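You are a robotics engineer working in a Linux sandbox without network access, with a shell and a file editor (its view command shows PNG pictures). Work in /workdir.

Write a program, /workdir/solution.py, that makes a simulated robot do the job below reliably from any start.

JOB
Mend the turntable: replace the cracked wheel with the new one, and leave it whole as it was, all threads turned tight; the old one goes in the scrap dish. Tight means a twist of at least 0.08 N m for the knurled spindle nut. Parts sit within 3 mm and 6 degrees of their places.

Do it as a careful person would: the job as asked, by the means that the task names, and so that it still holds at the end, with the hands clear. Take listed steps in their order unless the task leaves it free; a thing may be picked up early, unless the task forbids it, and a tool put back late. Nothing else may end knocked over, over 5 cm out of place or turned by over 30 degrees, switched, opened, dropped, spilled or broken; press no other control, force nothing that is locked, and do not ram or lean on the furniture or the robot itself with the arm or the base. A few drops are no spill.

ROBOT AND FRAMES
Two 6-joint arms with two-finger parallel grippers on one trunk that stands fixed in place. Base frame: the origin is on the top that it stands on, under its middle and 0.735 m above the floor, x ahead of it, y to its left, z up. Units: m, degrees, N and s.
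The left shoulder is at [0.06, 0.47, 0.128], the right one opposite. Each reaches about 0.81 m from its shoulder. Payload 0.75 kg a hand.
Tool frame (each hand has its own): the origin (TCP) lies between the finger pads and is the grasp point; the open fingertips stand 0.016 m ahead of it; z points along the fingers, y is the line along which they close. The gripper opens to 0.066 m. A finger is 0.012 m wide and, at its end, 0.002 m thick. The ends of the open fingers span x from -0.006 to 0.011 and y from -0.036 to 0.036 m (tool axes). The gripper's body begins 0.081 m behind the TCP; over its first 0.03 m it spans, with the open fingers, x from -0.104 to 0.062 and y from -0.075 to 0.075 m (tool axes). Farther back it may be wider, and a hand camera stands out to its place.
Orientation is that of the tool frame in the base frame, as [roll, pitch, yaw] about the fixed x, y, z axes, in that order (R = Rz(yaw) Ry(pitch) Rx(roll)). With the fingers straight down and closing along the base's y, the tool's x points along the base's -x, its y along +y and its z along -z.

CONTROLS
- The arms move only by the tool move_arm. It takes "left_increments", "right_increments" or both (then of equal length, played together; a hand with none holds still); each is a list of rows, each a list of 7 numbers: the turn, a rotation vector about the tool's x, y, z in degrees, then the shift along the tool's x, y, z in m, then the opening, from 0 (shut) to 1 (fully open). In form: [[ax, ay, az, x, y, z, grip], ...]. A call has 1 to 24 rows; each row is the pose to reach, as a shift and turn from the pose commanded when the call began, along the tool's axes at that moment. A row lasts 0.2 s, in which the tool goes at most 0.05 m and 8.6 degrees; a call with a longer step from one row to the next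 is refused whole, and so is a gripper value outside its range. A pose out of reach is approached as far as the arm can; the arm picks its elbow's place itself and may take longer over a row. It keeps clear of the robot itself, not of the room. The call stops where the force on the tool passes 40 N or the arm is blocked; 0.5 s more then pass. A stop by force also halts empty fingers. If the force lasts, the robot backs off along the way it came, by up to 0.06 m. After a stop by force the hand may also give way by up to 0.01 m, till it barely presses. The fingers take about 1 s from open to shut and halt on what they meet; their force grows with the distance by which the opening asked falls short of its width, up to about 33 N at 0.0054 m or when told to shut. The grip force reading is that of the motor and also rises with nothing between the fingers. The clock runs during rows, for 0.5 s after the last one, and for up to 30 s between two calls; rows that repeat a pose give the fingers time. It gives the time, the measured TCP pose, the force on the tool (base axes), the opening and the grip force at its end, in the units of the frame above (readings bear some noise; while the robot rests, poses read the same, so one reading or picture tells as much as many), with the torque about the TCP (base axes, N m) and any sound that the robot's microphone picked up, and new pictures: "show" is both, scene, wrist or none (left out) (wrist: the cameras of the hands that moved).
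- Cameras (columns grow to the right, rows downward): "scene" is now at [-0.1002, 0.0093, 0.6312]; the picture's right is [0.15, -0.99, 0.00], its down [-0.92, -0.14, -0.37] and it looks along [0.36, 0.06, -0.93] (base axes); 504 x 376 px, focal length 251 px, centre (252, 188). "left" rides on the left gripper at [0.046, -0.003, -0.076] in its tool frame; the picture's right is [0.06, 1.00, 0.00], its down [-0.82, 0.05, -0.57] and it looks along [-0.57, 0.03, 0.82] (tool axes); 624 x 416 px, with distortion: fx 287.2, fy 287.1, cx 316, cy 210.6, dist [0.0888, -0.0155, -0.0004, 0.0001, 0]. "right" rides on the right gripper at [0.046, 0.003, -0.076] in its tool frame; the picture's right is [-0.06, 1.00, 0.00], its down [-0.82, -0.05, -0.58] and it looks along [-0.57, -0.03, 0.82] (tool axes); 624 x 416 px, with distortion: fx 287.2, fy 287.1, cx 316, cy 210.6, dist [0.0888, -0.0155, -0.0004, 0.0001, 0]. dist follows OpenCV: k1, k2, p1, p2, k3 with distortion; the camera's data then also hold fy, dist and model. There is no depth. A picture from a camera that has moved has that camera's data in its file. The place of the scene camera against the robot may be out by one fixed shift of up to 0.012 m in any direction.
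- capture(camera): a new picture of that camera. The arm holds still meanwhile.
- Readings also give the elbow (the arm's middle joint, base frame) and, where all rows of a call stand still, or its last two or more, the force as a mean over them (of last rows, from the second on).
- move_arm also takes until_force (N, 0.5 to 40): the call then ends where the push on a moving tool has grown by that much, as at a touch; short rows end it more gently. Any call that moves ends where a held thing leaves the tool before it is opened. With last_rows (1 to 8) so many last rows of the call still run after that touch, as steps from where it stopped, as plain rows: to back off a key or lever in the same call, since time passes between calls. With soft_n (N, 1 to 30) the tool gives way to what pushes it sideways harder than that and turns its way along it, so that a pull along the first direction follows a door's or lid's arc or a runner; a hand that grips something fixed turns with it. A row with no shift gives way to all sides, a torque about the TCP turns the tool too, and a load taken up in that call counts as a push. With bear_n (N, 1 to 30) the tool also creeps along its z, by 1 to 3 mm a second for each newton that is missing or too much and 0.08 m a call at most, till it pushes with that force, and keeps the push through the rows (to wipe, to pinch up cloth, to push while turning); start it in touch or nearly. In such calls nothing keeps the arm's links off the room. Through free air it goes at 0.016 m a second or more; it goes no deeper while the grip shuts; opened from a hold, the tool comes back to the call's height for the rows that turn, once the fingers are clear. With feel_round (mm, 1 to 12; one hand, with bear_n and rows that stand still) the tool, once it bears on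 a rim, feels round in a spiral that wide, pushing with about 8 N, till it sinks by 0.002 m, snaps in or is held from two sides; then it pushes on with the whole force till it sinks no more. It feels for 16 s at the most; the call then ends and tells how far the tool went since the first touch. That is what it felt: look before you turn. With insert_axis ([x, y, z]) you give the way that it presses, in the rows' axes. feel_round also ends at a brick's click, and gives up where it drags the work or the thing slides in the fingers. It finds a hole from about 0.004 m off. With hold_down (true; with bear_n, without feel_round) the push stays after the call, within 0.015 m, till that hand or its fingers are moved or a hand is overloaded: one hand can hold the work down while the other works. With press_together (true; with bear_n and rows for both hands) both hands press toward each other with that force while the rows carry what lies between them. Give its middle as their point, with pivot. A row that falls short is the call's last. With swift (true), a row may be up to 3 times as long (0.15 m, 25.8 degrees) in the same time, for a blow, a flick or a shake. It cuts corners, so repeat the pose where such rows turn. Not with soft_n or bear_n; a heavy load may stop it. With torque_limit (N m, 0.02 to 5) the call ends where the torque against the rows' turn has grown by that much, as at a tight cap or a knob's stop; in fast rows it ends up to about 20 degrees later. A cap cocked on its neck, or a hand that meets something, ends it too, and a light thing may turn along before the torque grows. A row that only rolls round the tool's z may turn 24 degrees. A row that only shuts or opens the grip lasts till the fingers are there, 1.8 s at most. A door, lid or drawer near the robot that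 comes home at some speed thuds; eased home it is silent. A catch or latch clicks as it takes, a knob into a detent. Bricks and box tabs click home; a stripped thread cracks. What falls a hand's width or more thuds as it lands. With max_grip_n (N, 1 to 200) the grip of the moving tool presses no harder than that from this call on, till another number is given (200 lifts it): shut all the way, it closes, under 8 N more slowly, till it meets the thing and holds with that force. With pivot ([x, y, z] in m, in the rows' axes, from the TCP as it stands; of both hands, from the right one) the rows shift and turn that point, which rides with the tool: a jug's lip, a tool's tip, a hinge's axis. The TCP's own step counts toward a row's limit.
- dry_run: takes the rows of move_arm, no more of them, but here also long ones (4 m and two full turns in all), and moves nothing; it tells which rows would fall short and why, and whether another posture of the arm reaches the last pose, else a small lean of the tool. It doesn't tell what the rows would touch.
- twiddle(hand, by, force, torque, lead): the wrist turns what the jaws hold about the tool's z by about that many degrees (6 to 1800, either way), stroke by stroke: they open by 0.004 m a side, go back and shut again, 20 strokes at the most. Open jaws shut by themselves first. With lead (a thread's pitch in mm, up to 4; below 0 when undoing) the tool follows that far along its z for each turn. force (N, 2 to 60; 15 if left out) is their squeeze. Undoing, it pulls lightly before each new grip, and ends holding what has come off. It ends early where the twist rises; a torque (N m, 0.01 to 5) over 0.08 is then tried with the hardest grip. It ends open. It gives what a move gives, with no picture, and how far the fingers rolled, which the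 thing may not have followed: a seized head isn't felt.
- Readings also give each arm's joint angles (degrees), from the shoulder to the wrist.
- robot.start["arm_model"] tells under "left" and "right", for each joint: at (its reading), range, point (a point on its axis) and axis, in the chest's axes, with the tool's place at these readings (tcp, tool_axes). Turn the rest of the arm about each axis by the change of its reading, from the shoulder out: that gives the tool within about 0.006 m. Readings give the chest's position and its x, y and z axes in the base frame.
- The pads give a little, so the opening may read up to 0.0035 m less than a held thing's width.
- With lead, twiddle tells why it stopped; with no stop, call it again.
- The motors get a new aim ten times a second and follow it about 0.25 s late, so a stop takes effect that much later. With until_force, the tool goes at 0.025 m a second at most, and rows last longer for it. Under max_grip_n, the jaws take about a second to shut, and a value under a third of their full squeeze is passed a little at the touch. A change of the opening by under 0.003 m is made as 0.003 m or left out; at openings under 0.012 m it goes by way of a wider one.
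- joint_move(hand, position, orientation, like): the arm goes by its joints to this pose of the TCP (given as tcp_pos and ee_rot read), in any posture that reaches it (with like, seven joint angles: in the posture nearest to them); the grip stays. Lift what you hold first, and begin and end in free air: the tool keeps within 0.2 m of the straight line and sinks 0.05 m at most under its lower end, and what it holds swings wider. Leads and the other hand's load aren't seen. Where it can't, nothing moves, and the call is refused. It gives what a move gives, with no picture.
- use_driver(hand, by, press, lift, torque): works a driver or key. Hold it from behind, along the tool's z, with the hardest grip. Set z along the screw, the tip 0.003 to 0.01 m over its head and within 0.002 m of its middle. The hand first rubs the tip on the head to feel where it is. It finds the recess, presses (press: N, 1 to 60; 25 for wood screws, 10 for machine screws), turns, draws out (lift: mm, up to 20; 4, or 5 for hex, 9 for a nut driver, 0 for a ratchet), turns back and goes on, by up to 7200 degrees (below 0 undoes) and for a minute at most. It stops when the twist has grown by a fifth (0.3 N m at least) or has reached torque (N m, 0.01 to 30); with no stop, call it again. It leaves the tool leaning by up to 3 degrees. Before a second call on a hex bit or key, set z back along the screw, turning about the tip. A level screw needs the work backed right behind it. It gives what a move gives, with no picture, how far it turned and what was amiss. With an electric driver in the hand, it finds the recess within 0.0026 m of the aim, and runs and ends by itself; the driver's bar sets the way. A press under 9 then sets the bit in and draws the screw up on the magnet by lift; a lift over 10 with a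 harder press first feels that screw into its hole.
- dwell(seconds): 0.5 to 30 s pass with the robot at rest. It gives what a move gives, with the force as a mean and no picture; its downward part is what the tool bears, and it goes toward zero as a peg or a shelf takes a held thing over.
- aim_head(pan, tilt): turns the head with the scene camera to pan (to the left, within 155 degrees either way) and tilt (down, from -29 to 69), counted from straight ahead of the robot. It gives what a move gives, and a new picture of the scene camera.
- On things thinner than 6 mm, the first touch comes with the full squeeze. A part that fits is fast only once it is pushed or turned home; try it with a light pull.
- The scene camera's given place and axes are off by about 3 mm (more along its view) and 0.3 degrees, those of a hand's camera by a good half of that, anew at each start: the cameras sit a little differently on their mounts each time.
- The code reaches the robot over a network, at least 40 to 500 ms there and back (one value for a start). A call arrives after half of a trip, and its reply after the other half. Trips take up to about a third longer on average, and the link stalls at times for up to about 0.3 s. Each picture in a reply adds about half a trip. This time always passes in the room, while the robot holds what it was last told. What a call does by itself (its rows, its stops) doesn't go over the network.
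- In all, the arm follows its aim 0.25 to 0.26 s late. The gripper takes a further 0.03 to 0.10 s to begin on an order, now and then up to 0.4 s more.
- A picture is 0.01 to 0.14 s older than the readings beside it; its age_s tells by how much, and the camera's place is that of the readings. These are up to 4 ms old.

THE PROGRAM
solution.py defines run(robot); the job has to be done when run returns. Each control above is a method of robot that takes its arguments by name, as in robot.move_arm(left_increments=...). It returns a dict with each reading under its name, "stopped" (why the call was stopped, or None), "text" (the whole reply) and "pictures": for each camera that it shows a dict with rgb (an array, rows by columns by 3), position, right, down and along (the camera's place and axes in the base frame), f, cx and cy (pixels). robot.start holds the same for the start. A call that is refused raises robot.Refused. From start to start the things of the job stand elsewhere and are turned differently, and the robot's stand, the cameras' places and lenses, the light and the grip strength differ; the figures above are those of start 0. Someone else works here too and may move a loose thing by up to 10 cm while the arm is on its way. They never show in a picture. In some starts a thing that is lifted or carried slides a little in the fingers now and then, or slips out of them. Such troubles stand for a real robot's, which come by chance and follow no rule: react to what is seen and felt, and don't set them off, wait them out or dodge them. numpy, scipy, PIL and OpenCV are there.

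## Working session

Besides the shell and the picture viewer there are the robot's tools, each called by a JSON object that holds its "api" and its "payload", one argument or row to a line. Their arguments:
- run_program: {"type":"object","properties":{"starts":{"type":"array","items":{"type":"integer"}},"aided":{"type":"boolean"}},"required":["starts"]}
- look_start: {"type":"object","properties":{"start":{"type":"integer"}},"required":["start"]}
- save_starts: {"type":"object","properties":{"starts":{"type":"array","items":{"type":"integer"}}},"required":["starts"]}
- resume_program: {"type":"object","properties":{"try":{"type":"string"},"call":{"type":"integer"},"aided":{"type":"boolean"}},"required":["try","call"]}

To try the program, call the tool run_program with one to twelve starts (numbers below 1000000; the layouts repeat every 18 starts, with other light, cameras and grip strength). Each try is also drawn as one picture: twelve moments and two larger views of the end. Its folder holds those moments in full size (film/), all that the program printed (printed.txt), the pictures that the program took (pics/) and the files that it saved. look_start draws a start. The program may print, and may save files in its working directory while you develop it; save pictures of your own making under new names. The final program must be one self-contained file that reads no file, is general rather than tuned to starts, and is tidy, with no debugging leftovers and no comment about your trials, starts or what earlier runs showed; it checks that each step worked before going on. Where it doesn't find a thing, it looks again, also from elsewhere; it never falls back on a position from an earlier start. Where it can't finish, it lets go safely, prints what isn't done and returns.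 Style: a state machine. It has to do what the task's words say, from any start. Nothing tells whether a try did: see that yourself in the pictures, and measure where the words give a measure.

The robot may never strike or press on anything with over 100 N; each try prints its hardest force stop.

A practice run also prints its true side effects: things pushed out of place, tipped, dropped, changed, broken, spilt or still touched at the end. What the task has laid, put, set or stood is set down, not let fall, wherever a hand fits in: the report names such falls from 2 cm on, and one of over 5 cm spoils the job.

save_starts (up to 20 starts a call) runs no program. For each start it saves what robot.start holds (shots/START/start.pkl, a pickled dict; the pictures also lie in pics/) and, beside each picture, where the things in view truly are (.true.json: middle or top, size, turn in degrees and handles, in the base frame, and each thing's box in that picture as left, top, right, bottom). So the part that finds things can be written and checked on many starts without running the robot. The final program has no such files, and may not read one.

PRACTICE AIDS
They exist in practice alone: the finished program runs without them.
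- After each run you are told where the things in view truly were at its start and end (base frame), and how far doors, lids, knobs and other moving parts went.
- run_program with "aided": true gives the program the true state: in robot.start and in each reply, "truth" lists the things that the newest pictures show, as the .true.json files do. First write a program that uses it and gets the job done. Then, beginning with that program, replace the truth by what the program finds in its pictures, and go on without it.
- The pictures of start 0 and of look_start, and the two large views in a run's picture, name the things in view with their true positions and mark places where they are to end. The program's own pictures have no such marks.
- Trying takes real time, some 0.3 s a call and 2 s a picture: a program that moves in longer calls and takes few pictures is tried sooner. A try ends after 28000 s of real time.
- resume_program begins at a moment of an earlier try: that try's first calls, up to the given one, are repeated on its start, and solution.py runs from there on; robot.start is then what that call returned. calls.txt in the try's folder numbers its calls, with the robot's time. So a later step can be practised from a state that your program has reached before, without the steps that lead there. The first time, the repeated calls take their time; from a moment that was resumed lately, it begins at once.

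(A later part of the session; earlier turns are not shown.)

```bash
cd /workdir && ls && wc -l src/*.py && cat build.py && cat e7.py && cat src/g_states.py
```

```text
__pycache__
ba0.pkl
build.py
devlib.py
dv.py
e1.py
e10.py
e11.py
e12.py
e13.py
e14.py
e16.py
e2.py
e3.py
e4.py
e5.py
e6.py
e7.py
e8.py
e9.py
ed.py
fit0.py
kin.py
lib0.py
mont.py
mount.pkl
nutlog.sh
o.png
pics
runs
shots
solution.py
src
src_old1
src_old2
start0
t1.py
t10.py
t11.py
t12.py
t13.py
t14.py
t15.py
t16.py
t17.py
t18.py
t19.py
t2.py
t20.py
t21.py
t22.py
t23.py
t24.py
t25.py
t3.py
t4.py
t5.py
t50.py
t51.py
t52.py
t53.py
t54.py
t55.py
t56.py
t57.py
t58.py
t6.py
t7.py
t8.py
t9.py
tracing.py
v
vis0.py
  113 src/a_core.py
  258 src/b_vision.py
  213 src/c_arm.py
   59 src/d_parts.py
  189 src/e_job.py
  358 src/f_handling.py
  213 src/g_states.py
 1403 total
import sys,glob,base64
src=''.join(open(f).read() for f in sorted(glob.glob('src/[a-y]_*.py')))
if len(sys.argv)>1:
    src+=open('devlib.py').read()
    src+='STATE=%r\n'%(base64.b64encode(open(sys.argv[2],'rb').read()) if len(sys.argv)>2 else None)
    src+=open('tracing.py').read()+open(sys.argv[1]).read()
open('solution.py','w').write(src)
def run(robot):
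    J,robot=begin(robot); drive(J,robot)


# ---------------------------------------------------------------- the job

class Job(Worker):
    """The states.  Each returns the name of the next one and may be entered again after a trouble."""

    def spare_place(self, part):
        if part in (self.old, self.new, self.clip):
            return self.on_deck(*((-50, 0, PLATE) if part is self.clip else RELAY))
        return upright([-5, -195, 0] if part is self.nut else [0, -280, 0] if part is self.weight else [270, -470, 0])

    def take_off(self, part):
        self.pick(self.right, part)
        self.put(self.right, self.spare_place(part))

    def survey_table(self):
        for arm in (self.left, self.right):
            arm.swing(pointing_down([290, 330 * arm.side, 250], -90 * arm.side))
        for pan, tilt in ((0, 68), (20, 64), (-20, 64), (0, 55)):
            self.robot.aim_head(pan=pan, tilt=tilt)
            view = self.scene_view()
            if self.find_deck(view):
                self.dish, dish_score = self.find_dish(view, upright([150, 100, 4]), 400)
                self.new.pose, wheel_score = view.scan(self.new.shape, upright([200, 150, 12]), 300, 3)
                if dish_score > 0.6 and wheel_score > 0.5:
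                    return "calibrate_hands"
        raise Trouble("the turntable, the scrap dish or the new wheel is not in view")

    def calibrate_hands(self):
        for arm, views in ((self.left, ((200, 0, 220, 0), (160, 0, 190, 25))),
                           (self.right, ((-30, 0, 230, 0), (0, 20, 200, -45), (0, 0, 200, 45)))):
            for u, v, z, spin in views:
                yaw = self.facing(arm) + spin
                lean = self.lean_for(arm, self.on_deck(u, v, z - 50), yaw)
                if lean is not None:
                    self.travel(arm, pointing_down(self.on_deck(u, v, z)[:3, 3], yaw, lean))
                    self.look(arm)
            if arm is self.left:
                self.park(arm)
            if arm.name not in self.survey.calibrated:
                raise Trouble(f"the {arm.name} hand does not see the turntable")
        return "remove_weight"

    def remove_weight(self):
        self.take_off(self.weight)
        return "remove_nut"

    def remove_nut(self):
        arm = self.right
        if not arm.load:
            grasp = self.locate(arm, self.nut)
            if self.nut.seated:
                arm.move(grasp, step=12)
                self.unscrew_nut()
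        self.take_off(self.nut)
        return "remove_platter"

    def remove_platter(self):
        self.take_off(self.platter)
        return "remove_clip"

    def remove_clip(self):
        right, left, clip = self.right, self.left, self.clip
        if not right.load:
            self.locate(right, clip)
        if clip.seated:
            self.hold_plinth()
            self.pick(right, clip)
            left.move(shifted(left.pose, z=8), step=5, free=False)
            left.back_off(60)
            left.grip(FULL_OPENING)
        self.park(left)
        self.take_off(clip)
        return "remove_old_wheel"

    def remove_old_wheel(self):
        self.take_off(self.old)
        self.park(self.right)
        return "scrap_old_wheel"

    def scrap_old_wheel(self):
        arm = self.left
        self.pick(arm, self.old)
        self.locate_dish(arm)
        yaw = yaw_of(self.clear_grasp(arm, self.old, self.dish))
        self.travel(arm, shifted(self.holding_at(arm, self.dish, yaw), z=30))
        if not self.dish_is_there(self.look(arm)):
            raise Trouble("the scrap dish is no longer there")
        self.put(arm, self.dish)
        return "fetch_new_wheel"

    def fetch_new_wheel(self):
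        arm, relay = self.left, self.spare_place(self.new)
        self.pick(arm, self.new, self.lean_for(arm, relay, self.facing(arm)) or 0)
        self.put(arm, relay)
        self.park(arm)
        return "fit_new_wheel"

    def fit_new_wheel(self):
        self.mount(self.new)
        return "fit_clip"

    def fit_clip(self):
        arm, clip = self.right, self.clip
        self.bring_over_seat(clip)
        arm.snapped = False
        home = self.slide_on(arm, 4.5, self.facing(arm))
        for depth in (1.5, 4.5):
            if not arm.snapped:
                arm.move(shifted(home, z=-depth), step=1.5, free=False)
        self.let_go(arm)
        clip.seated = True
        return "press_clip"

    def press_clip(self):
        """Press with the fingertips till the clip snaps, or harder than any clip takes."""
        arm, clip = self.right, self.clip
        self.locate(arm, clip)
        if not clip.seated:
            return "fit_clip"
        if not arm.snapped:
            top = self.grasp(clip, shifted(self.place_of(clip), z=clip.height - clip.pinch), yaw_of(arm.pose))
            arm.grip(6)
            arm.settle(shifted(top, z=7), within=0.9, height=2)
            self.survey.deck_touched()
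            for depth in range(4, 32, 3):
                arm.move(shifted(top, z=-depth), step=3, free=False)
                if arm.snapped or arm.force[2] > 33 or arm.pose[2, 3] < top[2, 3] - 6:
                    break
            home = arm.snapped or arm.force[2] > 33
            arm.move(shifted(top, z=14))
            arm.grip(FULL_OPENING)
            if not home:
                raise Trouble("the clip has not snapped home")
        self.check_seated(clip)
        return "fit_platter"

    def fit_platter(self):
        self.mount(self.platter)
        return "start_nut"

    def start_nut(self):
        arm, nut = self.right, self.nut
        if not nut.seated:
            nut.seat[2] = HUB
            self.bring_over_seat(nut)
        for _ in range(4):
            if nut.seated:
                return "tighten_nut"
            arm.roll(-STROKE / 2 - arm.joints[5])
            home = self.slide_on(arm, -0.5, yaw_of(arm.pose))
            self.lower(arm, shifted(home, z=THREAD - 1))
            arm.load, nut.seated, nut.seat[2] = None, True, HUB + THREAD - 1
            arm.roll(STROKE, rise=-PITCH * STROKE / 360 - 1)
            self.nut_is_free()
        raise Trouble("the nut does not catch on its thread")

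    def tighten_nut(self):
        arm, nut = self.right, self.nut
        if arm.opening:
            grasp = self.locate(arm, nut)
            if not nut.seated:
                return "start_nut"
            arm.move(grasp, step=12)
        snug = False
        for _ in range(14):
            down = self.see_nut(self.look(arm)) and nut.seat[2] < HUB + 2.5
            if snug and down and self.nut_is_tight():
                arm.load = nut
                self.let_go(arm)
                return "fit_weight"
            self.grip_nut(-STROKE / 2)
            snug = arm.roll(STROKE, rise=-PITCH * STROKE / 360 - 0.5, step=13, torque_limit=SNUG)
        raise Trouble("the nut does not come tight")

    def fit_weight(self):
        self.mount(self.weight)
        return "clear_hands"

    def clear_hands(self):
        self.park(self.right)
        return None

    def set_loads_aside(self):
        for arm in (self.right, self.left):
            if arm.load:
                self.put(arm, self.spare_place(arm.load))

    def give_up(self):
        for step in (self.recover, self.set_loads_aside, self.recover):
            with suppress(Trouble, self.robot.Refused):
                step()


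def run(robot):
    job = Job(robot)
    state, troubles = "survey_table", 0
    while state:
        try:
            if troubles:
                job.recover()
            if troubles in (2, 4):
                job.set_loads_aside()
            state, troubles = getattr(job, state)(), 0
        except (Trouble, robot.Refused) as trouble:
            print(f"{state}: {trouble}")
            troubles += 1
            if troubles > 6:
                job.give_up()
                print(f"Not done: {state.replace('_', ' ')} and the steps after it.")
                return
    print("Done: the new wheel is in, the nut is tight and the cracked wheel lies in the scrap dish.")
```

```bash
cd /workdir && cat src/f_handling.py
```

```text
# ---------------------------------------------------------------- handling

class Worker(Bench):
    """Going about, taking parts and setting them down."""

    def travel(self, arm, goal):
        """Up, across and down to the goal, round the head's pole and no higher than the things on the way call for."""
        if abs(arm.posture(goal)[5] - arm.joints[5]) > 130:
            self.unwind(arm, arm.posture(goal)[5])
        start, hang, radius = arm.pose, TIP, 60
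        if length((goal - start)[:2, 3]) < 12:
            return arm.move(goal)
        if arm.load:
            hang, radius = max(TIP, arm.load.held[2, 3]), max(60, arm.load.radius + 15)
        way = np.linspace(start[:3, 3], goal[:3, 3], 31)
        crosses = (np.abs(carry(invert(self.on_deck(35, 0, 0)), way)[:, :2]) < [140 + radius, 105 + radius]).all(1)
        top = (134 if self.weight.seated else 118 if self.nut.seated else 108) if crosses.any() else 40
        level = top + 12 + hang
        first, last = (shifted(pose, z=max(level - pose[2, 3], 0)) for pose in (start, goal))
        corners = [first] if first[2, 3] > start[2, 3] + 2 else []
        room = np.linalg.norm(way[:, :2], axis=1)
        if room.min() < min(140, room[0] - 10, room[-1] - 10):
            nearest = room.argmin()
            passing = nudge(first, gap(first, last) * nearest / 30)
            corners.append(shifted(passing, *way[nearest, :2] * (150 / max(room[nearest], 1) - 1)))
        corners += [last] if last[2, 3] > goal[2, 3] + 2 else []
        arm.move(*corners, goal, step=15 if arm.load else 25)

    def unwind(self, arm, wrist):
        """Turn the wrist most of the way to an angle, well away from the arm's base and the head's pole."""
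        x, y = arm.pose[:2, 3]
        if np.hypot(x - 60, abs(y) - 470) < 220 or np.hypot(x, y) < 180:
            roomy = [220, 280 * arm.side, 200]
            yaw = arm.side * (arm.joints[5] - arm.posture(pointing_down(roomy, 0))[5])
            self.travel(arm, pointing_down(roomy, yaw))
        wound = wrist - arm.joints[5]
        arm.roll(-arm.side * (wound - np.clip(wound, -60, 60)))

    def park(self, arm):
        self.travel(arm, pointing_down([290, 330 * arm.side, 190], -90 * arm.side))

    def facing(self, arm):
        """The yaw at which the hand looks along the turntable, away from its own shoulder."""
        return yaw_of(self.survey.deck) % 180 - (180 if arm is self.left else 0)

    def lean_for(self, arm, place, yaw, least=0):
        """How far the hand has to lean to work at a place; None if it does not reach."""
        above = [*place[:2, 3], max(place[2, 3] + 50, 145)]
        return next((lean for lean in range(least, 45, 5) if arm.reaches(pointing_down(above, yaw, lean))), None)

    def grasp(self, part, place, yaw, lean=0):
        """The tool's pose that pinches the part at a place."""
        ahead = 0.5 if part is self.nut else 2.5
        skew = length(np.cross(pointing_down([0, 0, 0], yaw, lean)[:3, 2], place[:3, 2]))
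        return pointing_down(carry(place, [0, 0, part.pinch + 5 * skew]), yaw, lean) @ frame([-ahead, 0, -TIP])

    def approaches(self, arm, place, least):
        """Yaws and leans of the hand that suit a part at a place, each with a cost.

        A tilted part is taken across its level diameter, and along its axis as far as the hand can lean."""
        tilt = tilt_of(place)
        if tilt < TILTED:
            for spin in (0, 20, -20, 40, -40, 60, -60, 90, -90):
                lean = self.lean_for(arm, place, self.facing(arm) + spin, least)
                if lean is not None:
                    yield self.facing(arm) + spin, lean, abs(spin) / 60
        else:
            heading = np.degrees(np.arctan2(place[1, 2], place[0, 2]))
            for (yaw, sense), lean in product(((heading, -1), (heading + 180, 1)), np.linspace(0, min(tilt, 35), 4)):
                pose = pointing_down(place[:3, 3] + [0, 0, 50], yaw, sense * lean)
                if tilt - lean < 35 and arm.reaches(pose):
                    yield yaw, sense * lean, (tilt - lean) / 10 + abs(arm.posture(pose)[5]) / 120

    def clear_grasp(self, arm, part, place, least=0):
        """A grasp of the part at a place that keeps the hand clear of what stands there."""
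        if part.seated:
            return self.grasp(part, place, self.facing(arm) + (75 if part is self.clip else 0))
        grasps = []
        for yaw, lean, cost in self.approaches(arm, place, least):
            pose = self.grasp(part, place, yaw, lean)
            room = self.clearance(pose, min(part.width + ROOM, FULL_OPENING), part)
            if room > -20:
                grasps.append((min(room, 4) - cost, pose))
        if not grasps:
            raise Trouble(f"the {part.name} is out of the {arm.name} arm's reach")
        return max(grasps, key=lambda grasp: grasp[0])[1]

    def holding_at(self, arm, place, yaw):
        """The tool's pose that brings its load upright to a place."""
        held = invert(arm.load.held)
        return upright(place[:3, 3], yaw - yaw_of(held)) @ held

    def lookouts(self, arm, centre):
        """Poses from which the hand's camera sees the place and its surroundings, from several sides."""
        inward = np.array([170, 250 * arm.side, centre[2]]) - centre
        for spin in (0, 50, -50, 100, -100):
            for share, lean in product((0, 0.25, 0.5), (-20, -5, 10)):
                pose = pointing_down([0, 0, 0], self.facing(arm) + spin, lean)
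                camera = pose @ arm.mount
                sight = camera[:3, 2] - (0.45 if arm.load else 0.15) * camera[:3, 1]
                pose[:3, 3] = centre + share * inward + sight * (280 - centre[2]) / sight[2] - camera[:3, 3]
                if pose[0, 3] > -30 and self.clearance(pose, FULL_OPENING) > 25 and arm.reaches(pose):
                    yield pose
                    break

    def likely_places(self, arm, part):
        """Where the part was last, then whatever looks like it in a widening circle round there."""
        last = self.place_of(part)
        if not part.lost:
            yield last
        for count, lookout in enumerate(self.lookouts(arm, last[:3, 3])):
            with suppress(Trouble):
                self.travel(arm, lookout)
            view = self.look(arm)
            part.seated = self.on_its_pin(view, part)
            if part.seated:
                yield self.place_of(part)
            part.seated, part.lost, part.pose = False, True, last
            yield from self.sightings(view, part, last[:3, 3], 160 + 35 * count)

    def on_its_pin(self, view, part):
        if part is self.nut:
            return self.see_nut(view)
        covered = self.platter.seated and part in (self.clip, self.old, self.new)
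        return not covered and self.spot(view, part, self.on_deck(*part.seat), 4, seated=True) is not None

    def hover(self, part, grasp):
        """The lowest pose above a grasp at which the open hand has room."""
        for rise in range(14, 80, 12):
            pose = shifted(grasp, z=part.height - part.pinch + rise)
            if part.seated or self.clearance(pose, FULL_OPENING, part) > 3:
                return pose
        raise Trouble(f"there is no room for the hand above the {part.name}")

    def home_in(self, arm, part, place, lean):
        """Hover over the part, expected at a place, until it is right below; return the pose that grasps it."""
        for _ in range(5):
            grasp = self.clear_grasp(arm, part, place, lean)
            self.travel(arm, self.hover(part, grasp))
            view = self.look(arm)
            if part.seated:
                found = self.spot(view, part, self.place_of(part), 6, seated=True)
            else:
                found = self.spot(view, part, place, 30, askew=True)
            if found is None:
                break
            part.pose, part.lost = found, False
            if length((found - place)[:3, 3]) < 6 and length((found - place)[:3, 2]) < 0.1:
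                return shifted(grasp, *(found - place)[:3, 3])
            place = found
        raise Trouble(f"the {part.name} is not there")

    def locate(self, arm, part, lean=0):
        for place in self.likely_places(arm, part):
            with suppress(Trouble):
                return self.home_in(arm, part, place, lean)
        raise Trouble(f"the {part.name} is not to be found")

    def locate_dish(self, arm):
        for attempt in range(6):
            guess = self.dish
            lookouts = list(self.lookouts(arm, guess[:3, 3]))
            if attempt % 3 == 2 or not lookouts:
                self.park(arm)
                dish, score = self.find_dish(self.scene_view(), guess, 200)
            else:
                self.travel(arm, lookouts[attempt // 3 % len(lookouts)])
                dish, score = self.find_dish(self.look(arm), guess, 130)
            if score > 0.4:
                self.dish = dish
            if score > 0.6:
                return
        raise Trouble("the scrap dish is not to be found")

    def close_on(self, arm, part, place):
        arm.grip(0)
        if abs(arm.width - part.width) > 3:
            raise Trouble(f"the fingers closed to {arm.width:.0f} mm on the {part.name}")
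        arm.load, part.held = part, invert(arm.pose) @ place
        part.held[1, 3] = 0

    def pick(self, arm, part, lean=0):
        if arm.load is part:
            return
        goal = self.locate(arm, part, lean)
        arm.grip(part.width + ROOM)
        arm.move(goal, step=12)
        arm.settle(goal, within=0.9)
        self.close_on(arm, part, part.pose)
        self.lift(arm, part)

    def lift(self, arm, part):
        """Draw the gripped part straight up, off its pin if it is on one."""
        start, sag = arm.pose, 3.5 if part is self.clip else 7
        if part.seated:
            self.survey.deck_touched()
        for pull in np.arange(4, 21, 1.5):
            arm.move(shifted(start, z=pull), free=False)
            if arm.pose[2, 3] > start[2, 3] + max(1.5, pull - sag):
                break
        else:
            raise Trouble(f"the {part.name} does not come off")
        arm.move(shifted(start, z=(part.entry if part.seated else 4) + 8), step=8)
        part.seated = False
        self.see_load(arm, self.look(arm))

    def lower(self, arm, goal):
        """Lower the tool in small steps until its load rests on something; return how far above the goal."""
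        free = arm.force[2]
        for depth in np.arange(0, 9, 1.5):
            arm.move(shifted(goal, z=-depth), free=False)
            if arm.pose[2, 3] > goal[2, 3] - depth + 1.3 or arm.force[2] > free + 12:
                break
        return arm.pose[2, 3] - goal[2, 3]

    def let_go(self, arm):
        part, arm.load = arm.load, None
        part.pose = upright((arm.pose @ part.held)[:3, 3])
        arm.grip(part.width + 10)
        arm.move(shifted(arm.pose, z=part.height - part.pinch + 14))
        arm.grip(FULL_OPENING)

    def put(self, arm, place):
        """Set the load down on a level surface and see that it stands there."""
        part = arm.load
        yaw = yaw_of(self.clear_grasp(arm, part, place))
        self.travel(arm, shifted(self.holding_at(arm, place, yaw), z=14))
        with suppress(Trouble):
            self.see_load(arm, self.look(arm))
        goal = self.holding_at(arm, place, yaw)
        arm.move(shifted(goal, z=3), step=8)
        self.lower(arm, goal)
        self.let_go(arm)
        found = self.spot(self.look(arm), part, place, 15)
        if found is None:
            raise Trouble(f"the {part.name} is not where it was set down")
        part.pose = found

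    def slide_on(self, arm, depth, yaw):
        """Bring the load over its pin and start it on by that depth; return the tool's pose with the part home."""
        part = arm.load
        for attempt in range(10):
            if attempt % 2 == 0:
                self.see_load(arm, self.look(arm))
            side = 0.45 * np.sqrt(max(attempt - 1, 0)) * np.array([np.cos(2.4 * attempt), np.sin(2.4 * attempt)])
            home = shifted(self.holding_at(arm, self.on_deck(*part.seat), yaw), *side)
            arm.settle(shifted(home, z=part.entry + 4), within=0.6, height=2)
            self.survey.deck_touched()
            arm.move(shifted(home, z=part.entry - depth), step=2.5, free=False)
            if arm.pose[2, 3] < home[2, 3] + part.entry - depth + 2:
                return shifted(home, *(arm.pose - home)[:2, 3])
            arm.move(shifted(home, z=part.entry + 5))
        raise Trouble(f"the {part.name} does not go on")

    def bring_over_seat(self, part):
        arm = self.right
        self.pick(arm, part)
        self.travel(arm, shifted(self.holding_at(arm, self.on_deck(*part.seat), self.facing(arm)), z=part.entry + 8))

    def check_seated(self, part):
        view = self.look(self.right)
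        seat = self.on_deck(*part.seat)
        found = self.spot(view, part, seat, 4, seated=True)
        if found is None or length((found - seat)[:3, 3]) > 2.5:
            part.seated = False
            raise Trouble(f"the {part.name} is not home")

    def mount(self, part):
        """Put a part that slides freely on its pin."""
        arm = self.right
        self.bring_over_seat(part)
        home = self.slide_on(arm, 5, self.facing(arm))
        arm.move(shifted(home, z=2), step=4, free=False)
        if self.lower(arm, home) > 3:
            raise Trouble(f"the {part.name} does not go down")
        self.let_go(arm)
        part.seated = True
        self.check_seated(part)

    def grip_nut(self, wrist):
        """Swing the open fingers back to a wrist angle and take the nut on the wrist's axis."""
        arm = self.right
        arm.grip(self.nut.width + 12)
        arm.roll(wrist - arm.joints[5])
        arm.settle(self.grasp(self.nut, self.place_of(self.nut), yaw_of(arm.pose)), within=0.7, height=1.2)
        arm.grip(0)
        if abs(arm.width - self.nut.width) > 3:
            raise Trouble("the fingers missed the nut")
        self.nut.held = invert(arm.pose) @ self.place_of(self.nut)
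        self.survey.deck_touched()

    def nut_is_free(self):
        """Try the gripped nut with a light pull; if it comes along, it becomes the load."""
        arm, nut = self.right, self.nut
        self.look(arm)
        start = arm.pose
        arm.move(shifted(start, z=4), free=False)
        self.look(arm)
        if arm.pose[2, 3] > start[2, 3] + 2.6 or (arm.pose @ nut.held)[2, 3] > HUB + THREAD + 4.5:
            arm.load, nut.seated, nut.seat[2] = nut, False, HUB
            arm.move(shifted(arm.pose, z=8))
            return True
        arm.move(start, free=False)
        return False

    def unscrew_nut(self):
        """Undo the nut stroke by stroke, and try it with a pull once it is near the thread's end."""
        arm = self.right
        for stroke in range(14):
            near_end = self.nut.seat[2] > HUB + THREAD - 0.4 or stroke * STROKE > 360 * THREAD / PITCH - STROKE
            self.grip_nut(STROKE / 2)
            arm.roll(-STROKE, rise=PITCH * STROKE / 360)
            if near_end and self.nut_is_free():
                return
            self.see_nut(self.look(arm))
        raise Trouble("the nut does not come undone")

    def nut_is_tight(self):
        """Nudge the nut on with a fresh grip; true if it withstands a twist of TIGHT."""
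        self.grip_nut(0)
        twists = []
        for _ in range(2):
            self.right.roll(7)
            twists.append(self.right.torque[2])
        return max(twists) > TIGHT

    def hold_plinth(self):
        """Lean the left hand's shut fingers on the plinth, which is lighter than the clip is tight."""
        arm = self.left
        touch = pointing_down(self.on_deck(*HOLD)[:3, 3], self.facing(arm), 45) @ frame([-3, 0, -TIP])
        self.travel(arm, shifted(touch @ frame([0, 0, -60]), z=12))
        self.look(arm)
        arm.grip(0)
        arm.move(shifted(touch, z=12), step=12)
        self.survey.deck_touched()
        for depth in range(4, 50, 5):
            arm.move(shifted(touch, y=0.15 * depth, z=-depth), step=8, free=False)
            if arm.pose[2, 3] < touch[2, 3] - 8:
                raise Trouble("the left hand finds no hold on the plinth")
            if arm.force[2] > 21:
                return

    def recover(self):
        """After a trouble: note what has slipped out, let go of what is still fixed, and draw the hands back."""
        reply = self.robot.dwell(seconds=1)
        for arm in (self.right, self.left):
            arm.read(reply)
            part = arm.load
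            if part and (part.seated or abs(arm.width - part.width) > 4):
                part.pose, part.lost, arm.load = upright([*arm.pose[:2, 3], 20]), not part.seated, None
            if not arm.load:
                arm.grip(arm.width + 10 if arm.width > 4 and not arm.opening else arm.width)
            if arm.pose[2, 3] < 150:
                arm.back_off(min(170 - arm.pose[2, 3], 50))
            if not arm.load:
                arm.grip(FULL_OPENING)
```

```bash
cd /workdir && cat src/a_core.py src/c_arm.py src/d_parts.py
```

```text
"""Mend the turntable: exchange its cracked idler wheel for the new one.

Lengths are in millimetres and angles in degrees, except in the calls to the robot.  Things are found by laying
their edges on the pictures; the turntable also serves as the target that tells where each hand truly is.
"""
from contextlib import suppress
from itertools import product

import cv2
import numpy as np
from scipy.linalg import block_diag
from scipy.spatial.transform import Rotation

# ---------------------------------------------------------------- poses

DOWN = np.diag([-1.0, 1.0, -1.0])


def turn(vector):
    """Rotation matrix of a rotation vector."""
    return cv2.Rodrigues(np.radians(np.asarray(vector, float)))[0]


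def turn_vector(matrix):
    return Rotation.from_matrix(matrix).as_rotvec(degrees=True)


def frame(position, axes=np.eye(3)):
    pose = np.eye(4)
    pose[:3, :3], pose[:3, 3] = axes, position
    return pose


def upright(position, yaw=0.0):
    return frame(position, turn([0, 0, yaw]))


def pointing_down(position, yaw, lean=0.0):
    """Tool pose with the fingers down; with lean they point that much further along the camera's view."""
    return frame(position, turn([0, 0, yaw]) @ turn([0, -lean, 0]) @ DOWN)


def nudge(pose, change):
    """The pose shifted by change[:3] and turned about its own origin by change[3:], both in base axes."""
    return frame(pose[:3, 3] + change[:3], turn(change[3:]) @ pose[:3, :3])


def shifted(pose, x=0.0, y=0.0, z=0.0):
    return frame(pose[:3, 3] + [x, y, z], pose[:3, :3])


def gap(start, end):
    """The nudge that takes start to end."""
    return np.r_[end[:3, 3] - start[:3, 3], turn_vector(end[:3, :3] @ start[:3, :3].T)]


def carry(pose, points):
    return np.asarray(points, float) @ pose[:3, :3].T + pose[:3, 3]


def yaw_of(pose):
    return np.degrees(np.arctan2(-pose[0, 1], pose[1, 1]))


def tilt_of(pose):
    return np.degrees(np.arccos(np.clip(pose[2, 2], -1, 1)))


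def length(vector):
    return float(np.linalg.norm(vector))


invert = np.linalg.inv

# ---------------------------------------------------------------- kinematics

LINKS = np.array([[0, 0, 0], [0, 0, 0], [59.55, 0, 300], [0, 0, 200], [0, 0, 100], [0, 0, 104.7]])
JOINT_LOW = np.array([-175, -104, 24, -175, -105, -175])
JOINT_HIGH = np.array([175, 70, 178, 175, 126, 175])


def forward(side, joints):
    """Tool pose and Jacobian (per degree) of the left (side 1) or right (side -1) arm."""
    point, axes = np.array([60.0, 470.0 * side, 128.0]), np.eye(3)
    points, hinges = [], []
    for link, hinge, angle in zip(LINKS, np.array([[0, 0, -side], [0, 1, 0]])[[0, 1, 1, 0, 1, 0]], joints):
        point = point + axes @ link
        points.append(point)
        hinges.append(axes @ hinge)
        axes = axes @ turn(hinge * angle)
    tcp = point + 95 * axes[:, 2]
    hinges = np.array(hinges)
    return frame(tcp, axes), np.vstack([np.radians(np.cross(hinges, tcp - points)).T, hinges.T])


def within_range(joints):
    return bool(((joints > JOINT_LOW) & (joints < JOINT_HIGH)).all())


def inverse(side, pose, joints):
    """The joint angles near the given ones that bring the tool to the pose, or as near as it gets."""
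    joints = np.array(joints, float)
    weight = np.array([1, 1, 1, 3, 3, 3.0])
    for _ in range(60):
        now, jacobian = forward(side, joints)
        jacobian = jacobian * weight[:, None]
        step = np.linalg.solve(jacobian.T @ jacobian + 1e-3 * np.eye(6), jacobian.T @ (weight * gap(now, pose)))
        size = np.abs(step).max()
        joints += step * min(1, 20 / (size + 1e-9))
        if size < 1e-3:
            break
    return joints

# ---------------------------------------------------------------- moving

FULL_OPENING = 66.0


class Trouble(Exception):
    """A step did not work out."""


class Arm:
    """One arm, steered by the best estimate of where its tool truly is.

    Its joints stick: each trails its aim by one angle when it moves up and by another when it moves down.
    These lags are learnt on the way and added to the aims."""

    def __init__(self, robot, name):
        self.robot, self.name, self.side = robot, name, 1 if name == "left" else -1
        self.offsets = np.zeros(6)
        self.local = np.zeros(6)
        self.trim = np.zeros(6)
        self.opening = FULL_OPENING
        self.snapped = False
        self.read(robot.start)
        self.aim = self.joints.copy()
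        self.load = None
        self.mount, self.mount_share = None, -1.0
        self.learn_mount(robot.start["pictures"][name])

    def read(self, reply):
        axes = Rotation.from_euler("xyz", reply[self.name + "_ee_rot"], degrees=True).as_matrix()
        self.reading = frame(1000 * np.array(reply[self.name + "_tcp_pos"]), axes)
        self.joints = inverse(self.side, self.reading, np.delete(reply[self.name + "_joint angles"], 2))
        self.width = 1000 * reply[self.name + "_grip_width"]
        self.force = np.array(reply[self.name + "_ft_force"])
        self.torque = np.array(reply[self.name + "_torque"])
        self.snapped = self.snapped or "snap" in reply.get("text", "")

    @property
    def pose(self):
        return nudge(forward(self.side, self.joints + self.offsets)[0], self.local)

    def joints_for(self, pose, near):
        return inverse(self.side, nudge(pose, -self.local), near + self.offsets) - self.offsets

    def posture(self, pose):
        """Rough joint angles of the working posture (elbow up, fingers down) at a pose."""
        bearing = np.degrees(np.arctan2(470 - self.side * pose[1, 3], pose[0, 3] - 60))
        return np.array([bearing, 0, 80, 0, 100, (bearing + self.side * yaw_of(pose) + 180) % 360 - 180])

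    def reaches(self, pose):
        joints = self.joints_for(pose, self.posture(pose))
        miss = gap(forward(self.side, joints + self.offsets)[0], pose)
        return within_range(joints) and joints[2] > 36 and length(miss) < 8

    def learn_mount(self, picture):
        mount, share = fit_mount(picture, self.reading, self.width)
        if share > self.mount_share:
            self.mount, self.mount_share = mount, share

    def view(self):
        picture = self.robot.capture(camera=self.name)["pictures"][self.name]
        if self.mount_share < 0.9 and self.width > FULL_OPENING - 1:
            self.learn_mount(picture)
        return View(picture, self.pose, self.mount, self.width, self.load and (self.load.shape, self.load.held))

    def swing(self, pose):
        """Go to a pose by the joints, which also tells exactly what the arm is aiming at."""
        aim = self.joints_for(pose, self.posture(pose))
        goal = forward(self.side, aim)[0]
        self.read(self.robot.joint_move(
            hand=self.name, position=(goal[:3, 3] / 1000).tolist(), like=np.insert(aim, 2, 0).tolist(),
            orientation=Rotation.from_matrix(goal[:3, :3]).as_euler("xyz", degrees=True).tolist()))
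        self.aim, self.trim = aim, np.zeros(6)

    def play(self, aims, **options):
        """Run through joint aims, easing off first if the arm is pressing; true if a torque limit ended it."""
        jump = (forward(self.side, aims[0])[0] - forward(self.side, self.aim)[0])[:3, 3]
        aims = [*np.linspace(self.aim, aims[0], 2 + int(length(jump) / 20))[1:-1], *aims]
        for first in range(0, len(aims), 24):
            part = aims[first:first + 24]
            origin = invert(forward(self.side, self.aim)[0])
            steps = [origin @ forward(self.side, aim)[0] for aim in part]
            rows = [[*turn_vector(step[:3, :3]), *step[:3, 3] / 1000, self.opening / FULL_OPENING] for step in steps]
            reply = self.robot.move_arm(**{self.name + "_increments": np.round(rows, 6).tolist()}, **options)
            self.read(reply)
            self.aim = part[-1]
            if reply["stopped"]:
                self.aim, self.trim = self.joints.copy(), np.zeros(6)
                if "torque" in reply["stopped"]:
                    return True
                raise Trouble(f"the {self.name} arm was {reply['stopped']}")
            if "out of reach" in reply["text"]:
                self.aim = self.joints - self.lag(self.joints, 0)
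                raise Trouble(f"the {self.name} arm cannot go that way")
        return False

    def lag(self, joints, ways):
        """How far the joints trail their aims after moving up (1) or down (-1); 0 is the middle of the slack."""
        x, y = forward(self.side, joints)[0][:2, 3]
        reach = np.hypot(x - 60, y - 470 * self.side) / 500 - 0.75
        middle = np.array([0, 1.05 + 1.5 * reach, 0.38, 0, 0, 0])
        slack = np.array([0.16, 1.0 + 0.9 * reach, 0.51, 0.1, 0.28, 0.22])
        return middle + self.trim - ways * slack

    def aims_along(self, path):
        """Aims for a path of joint angles, and the way each joint last moves on it."""
        aims, before, ways = [], self.joints, np.zeros(6)
        for joints in path:
            moving = np.abs(joints - before) > 0.04
            ways = np.where(moving, np.sign(joints - before), ways)
            before = np.where(moving, joints, before)
            aims.append(joints - self.lag(joints, ways))
        return aims, ways

    def learn_lag(self, ways, travel):
        lag = self.joints - self.aim
        slack = self.lag(self.joints, np.ones(6)), self.lag(self.joints, -np.ones(6))
        surprise = lag - np.where(ways * travel > 0.05, self.lag(self.joints, ways), lag.clip(*slack))
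        self.trim += surprise * np.clip(np.abs(surprise), 0.2, 0.7)

    def move(self, *goals, step=25.0, free=True):
        """Go straight through the poses, easing in and out.  Not free: the tool may meet something."""
        poses, path = [self.pose, *goals], [self.joints]
        for start, end in zip(poses, poses[1:]):
            change = gap(start, end)
            count = int(np.ceil(1.4 * max(length(change[:3]) / step, length(change[3:]) / 6.5, 0.1)))
            for share in np.arange(1, count + 1) / count:
                eased = share - 0.4 * np.sin(2 * np.pi * share) / (2 * np.pi)
                path.append(self.joints_for(nudge(start, eased * change), path[-1]))
        if not all(within_range(joints) for joints in path[1:]):
            raise Trouble(f"the way is out of the {self.name} arm's reach")
        aims, ways = self.aims_along(path[1:])
        self.play(aims)
        if free:
            if length(gap(self.pose, goals[-1])[:3]) > 15:
                raise Trouble(f"the {self.name} arm fell short")
            self.learn_lag(ways, self.joints - path[0])

    def settle(self, goal, within, height=1.0):
        """Go to the pose and correct until the readings agree with it."""
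        far = 0
        for _ in range(10):
            miss = gap(self.pose, goal)
            if length(miss[:2]) < within and abs(miss[2]) < height and length(miss[3:]) < 0.8:
                return
            far = far + 1 if length(miss[:3]) > 3.5 else 0
            if far > 3:
                raise Trouble(f"something is in the way of the {self.name} hand")
            self.move(goal)

    def grip(self, opening):
        """Set the fingers while the joints rest in the middle of their slack."""
        self.opening = min(opening, FULL_OPENING)
        self.play([self.joints - self.lag(self.joints, 0)])

    def roll(self, angle, rise=0.0, step=20.0, **options):
        """Turn the wrist clockwise as seen from above, while the tool rises; true if a torque limit ended it.

        The first row is a short turn, as it also takes up the joints' slack and gives a torque limit its sense."""
        lead = 4 / max(abs(angle), 4)
        shares = np.linspace(lead, 1, 1 + int(np.ceil((1 - lead) * abs(angle) / step)))
        change = self.joints_for(shifted(self.pose, z=rise), self.joints) - self.joints
        change[5] -= self.side * angle
        first = self.joints - self.lag(self.joints, np.sign(change) * (np.abs(change) > 0.04))
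        return self.play([first + change * share for share in shares], **options)

    def back_off(self, distance):
        self.move(self.pose @ frame([0, 0, -distance]), step=10, free=False)


class Survey:
    """Joint offsets of both arms and the turntable's place, refined with every picture (a Kalman filter)."""

    LOCAL = spread(0.8, 0.8, 0.8, 0.25, 0.25, 0.25)

    def __init__(self, arms):
        self.slots = {arm.name: slice(6 * k, 6 * k + 6) for k, arm in enumerate(arms)}
        self.arms, self.calibrated = arms, set()
        self.deck = None
        self.doubt = spread(*[2.0] * 12, *[1e-3] * 6)

    def place_deck(self, pose, sigma, yaw_sigma):
        self.deck = pose
        self.doubt = block_diag(self.doubt[:12, :12], spread(sigma, sigma, 0.05, 0.01, 0.01, yaw_sigma))

    def deck_touched(self):
        self.doubt[12:, 12:] += spread(1, 1, 0, 0, 0, 0.5)

    def fit(self, arm, view, shape, moved=None):
        """Fit the turntable in a hand's picture, perhaps far from where it was thought to be; None if that fails."""
        doubt, start, reaches = self.doubt.copy(), None, (8, 4, 2)
        seen = np.zeros((12, 18))
        seen[:6, self.slots[arm.name]] = forward(arm.side, arm.joints + arm.offsets)[1]
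        seen[6:, 12:] = np.eye(6)
        if moved is not None:
            start, reaches = np.r_[np.zeros(6), moved], (24, 16, 10, 5, 2)
            if arm.name in self.calibrated:
                doubt[12:, 12:] += spread(50, 50, 0, 0, 0, 10)
        prior = seen @ doubt @ seen.T + block_diag(self.LOCAL, FIXED)
        change, covariance, share = view.fit(shape, self.deck, prior, reaches, start)
        if share < 0.6:
            return None
        gain = doubt @ seen.T @ invert(prior)
        step = gain @ change
        self.doubt = doubt - gain @ (prior - covariance) @ gain.T + spread(*[0.03] * 12, *[0] * 6)
        for each in self.arms:
            each.offsets = each.offsets + step[self.slots[each.name]]
        self.deck = nudge(self.deck, step[12:])
        self.calibrated.add(arm.name)
        view.tool = nudge(view.tool, change[:6])
        arm.local = gap(forward(arm.side, arm.joints + arm.offsets)[0], view.tool)
        return share

# ---------------------------------------------------------------- the things

PLATE = 52.0
PIN = (37.2, -46.8)
MOTOR = (10.55, -46.8)
RELAY = (76, 7, PLATE)
HOLD = (143, -45, PLATE)
HUB = 100.4
MAT = 27.4
TIP = 15.8
ROOM = 18.0
PITCH = 1.0
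THREAD = 6.0
STROKE = 300.0
SNUG = 0.1
TIGHT = 0.16


class Part:
    """A round part.  Its frame lies in the middle of its foot, and its seat is given in the turntable's frame.

    It is pinched at the given height, where it is width wide; entry is how far above its seat it meets its pin."""

    def __init__(self, name, radius, height, width, pinch, seat, entry, shape):
        self.name, self.radius, self.height, self.width, self.pinch = name, radius, height, width, pinch
        self.seat, self.entry, self.shape = np.array(seat, float), entry, shape
        self.seated, self.lost = True, False
        self.pose = self.held = None


def plate_shape(count=50):
    """The turntable's frame lies on the table under the spindle, with x toward the tone arm."""
    return Shape().rectangle(-99, 169, -99, 99, PLATE, 1, count=count)


def drive_shape():
    return (Shape().barrel(10.9, PLATE, 53.6, -1, centre=MOTOR).solid(3, 54, 69, MOTOR)
            .barrel(13, PLATE, 76.2, -1, ANY).solid(4, 76, 106))


def wheel(name, brass):
    shape = Shape().barrel(22.1, 0, 9, 1, ANY, 60).ring(14.1, 9, 1, ANY).ring(14.1, 9, 1 if brass else -1, YELLOW)
    return Part(name, 22, 9, 43.5, 2.0, (*PIN, 59.1), 17, shape)


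def make_parts():
    weight = (Shape().ring(26, 16.5, 1, ANY, 60).ring(14.7, 33.2, 1, ANY, 16)
              .solid(24, 0, 16).solid(13.5, 16, 33))
    nut = (Shape().ring(10.9, 12, 1, ANY).ring(10.9, 0, 1, ANY, 30, half=1).ring(10.9, 12, 1, YELLOW, 30)
           .ring(3.2, 12, -1, count=20).solid(9.4, 0, 12))
    platter = (Shape().ring(84, MAT, -1, count=100).ring(19, 40, 1)
               .solid(88, 0, 26).solid(17.5, 26, 40))
    clip = Shape().barrel(8.1, 0, 10, 1, ANY, 30).barrel(8.1, 0, 10, 1, YELLOW, 30)
    return (Part("record weight", 26, 34, 29.5, 19.5, (0, 0, HUB), 12, weight),
            Part("spindle nut", 11, 12, 21, 2.5, (0, 0, HUB), THREAD, nut),
            Part("platter", 88, 40, 37, 28.5, (0, 0, 60.4), 26, platter),
            Part("axle clip", 8, 10, 15.5, 2.0, (*PIN, 68.3), 7.7, clip),
            wheel("cracked wheel", False), wheel("new wheel", True))
```

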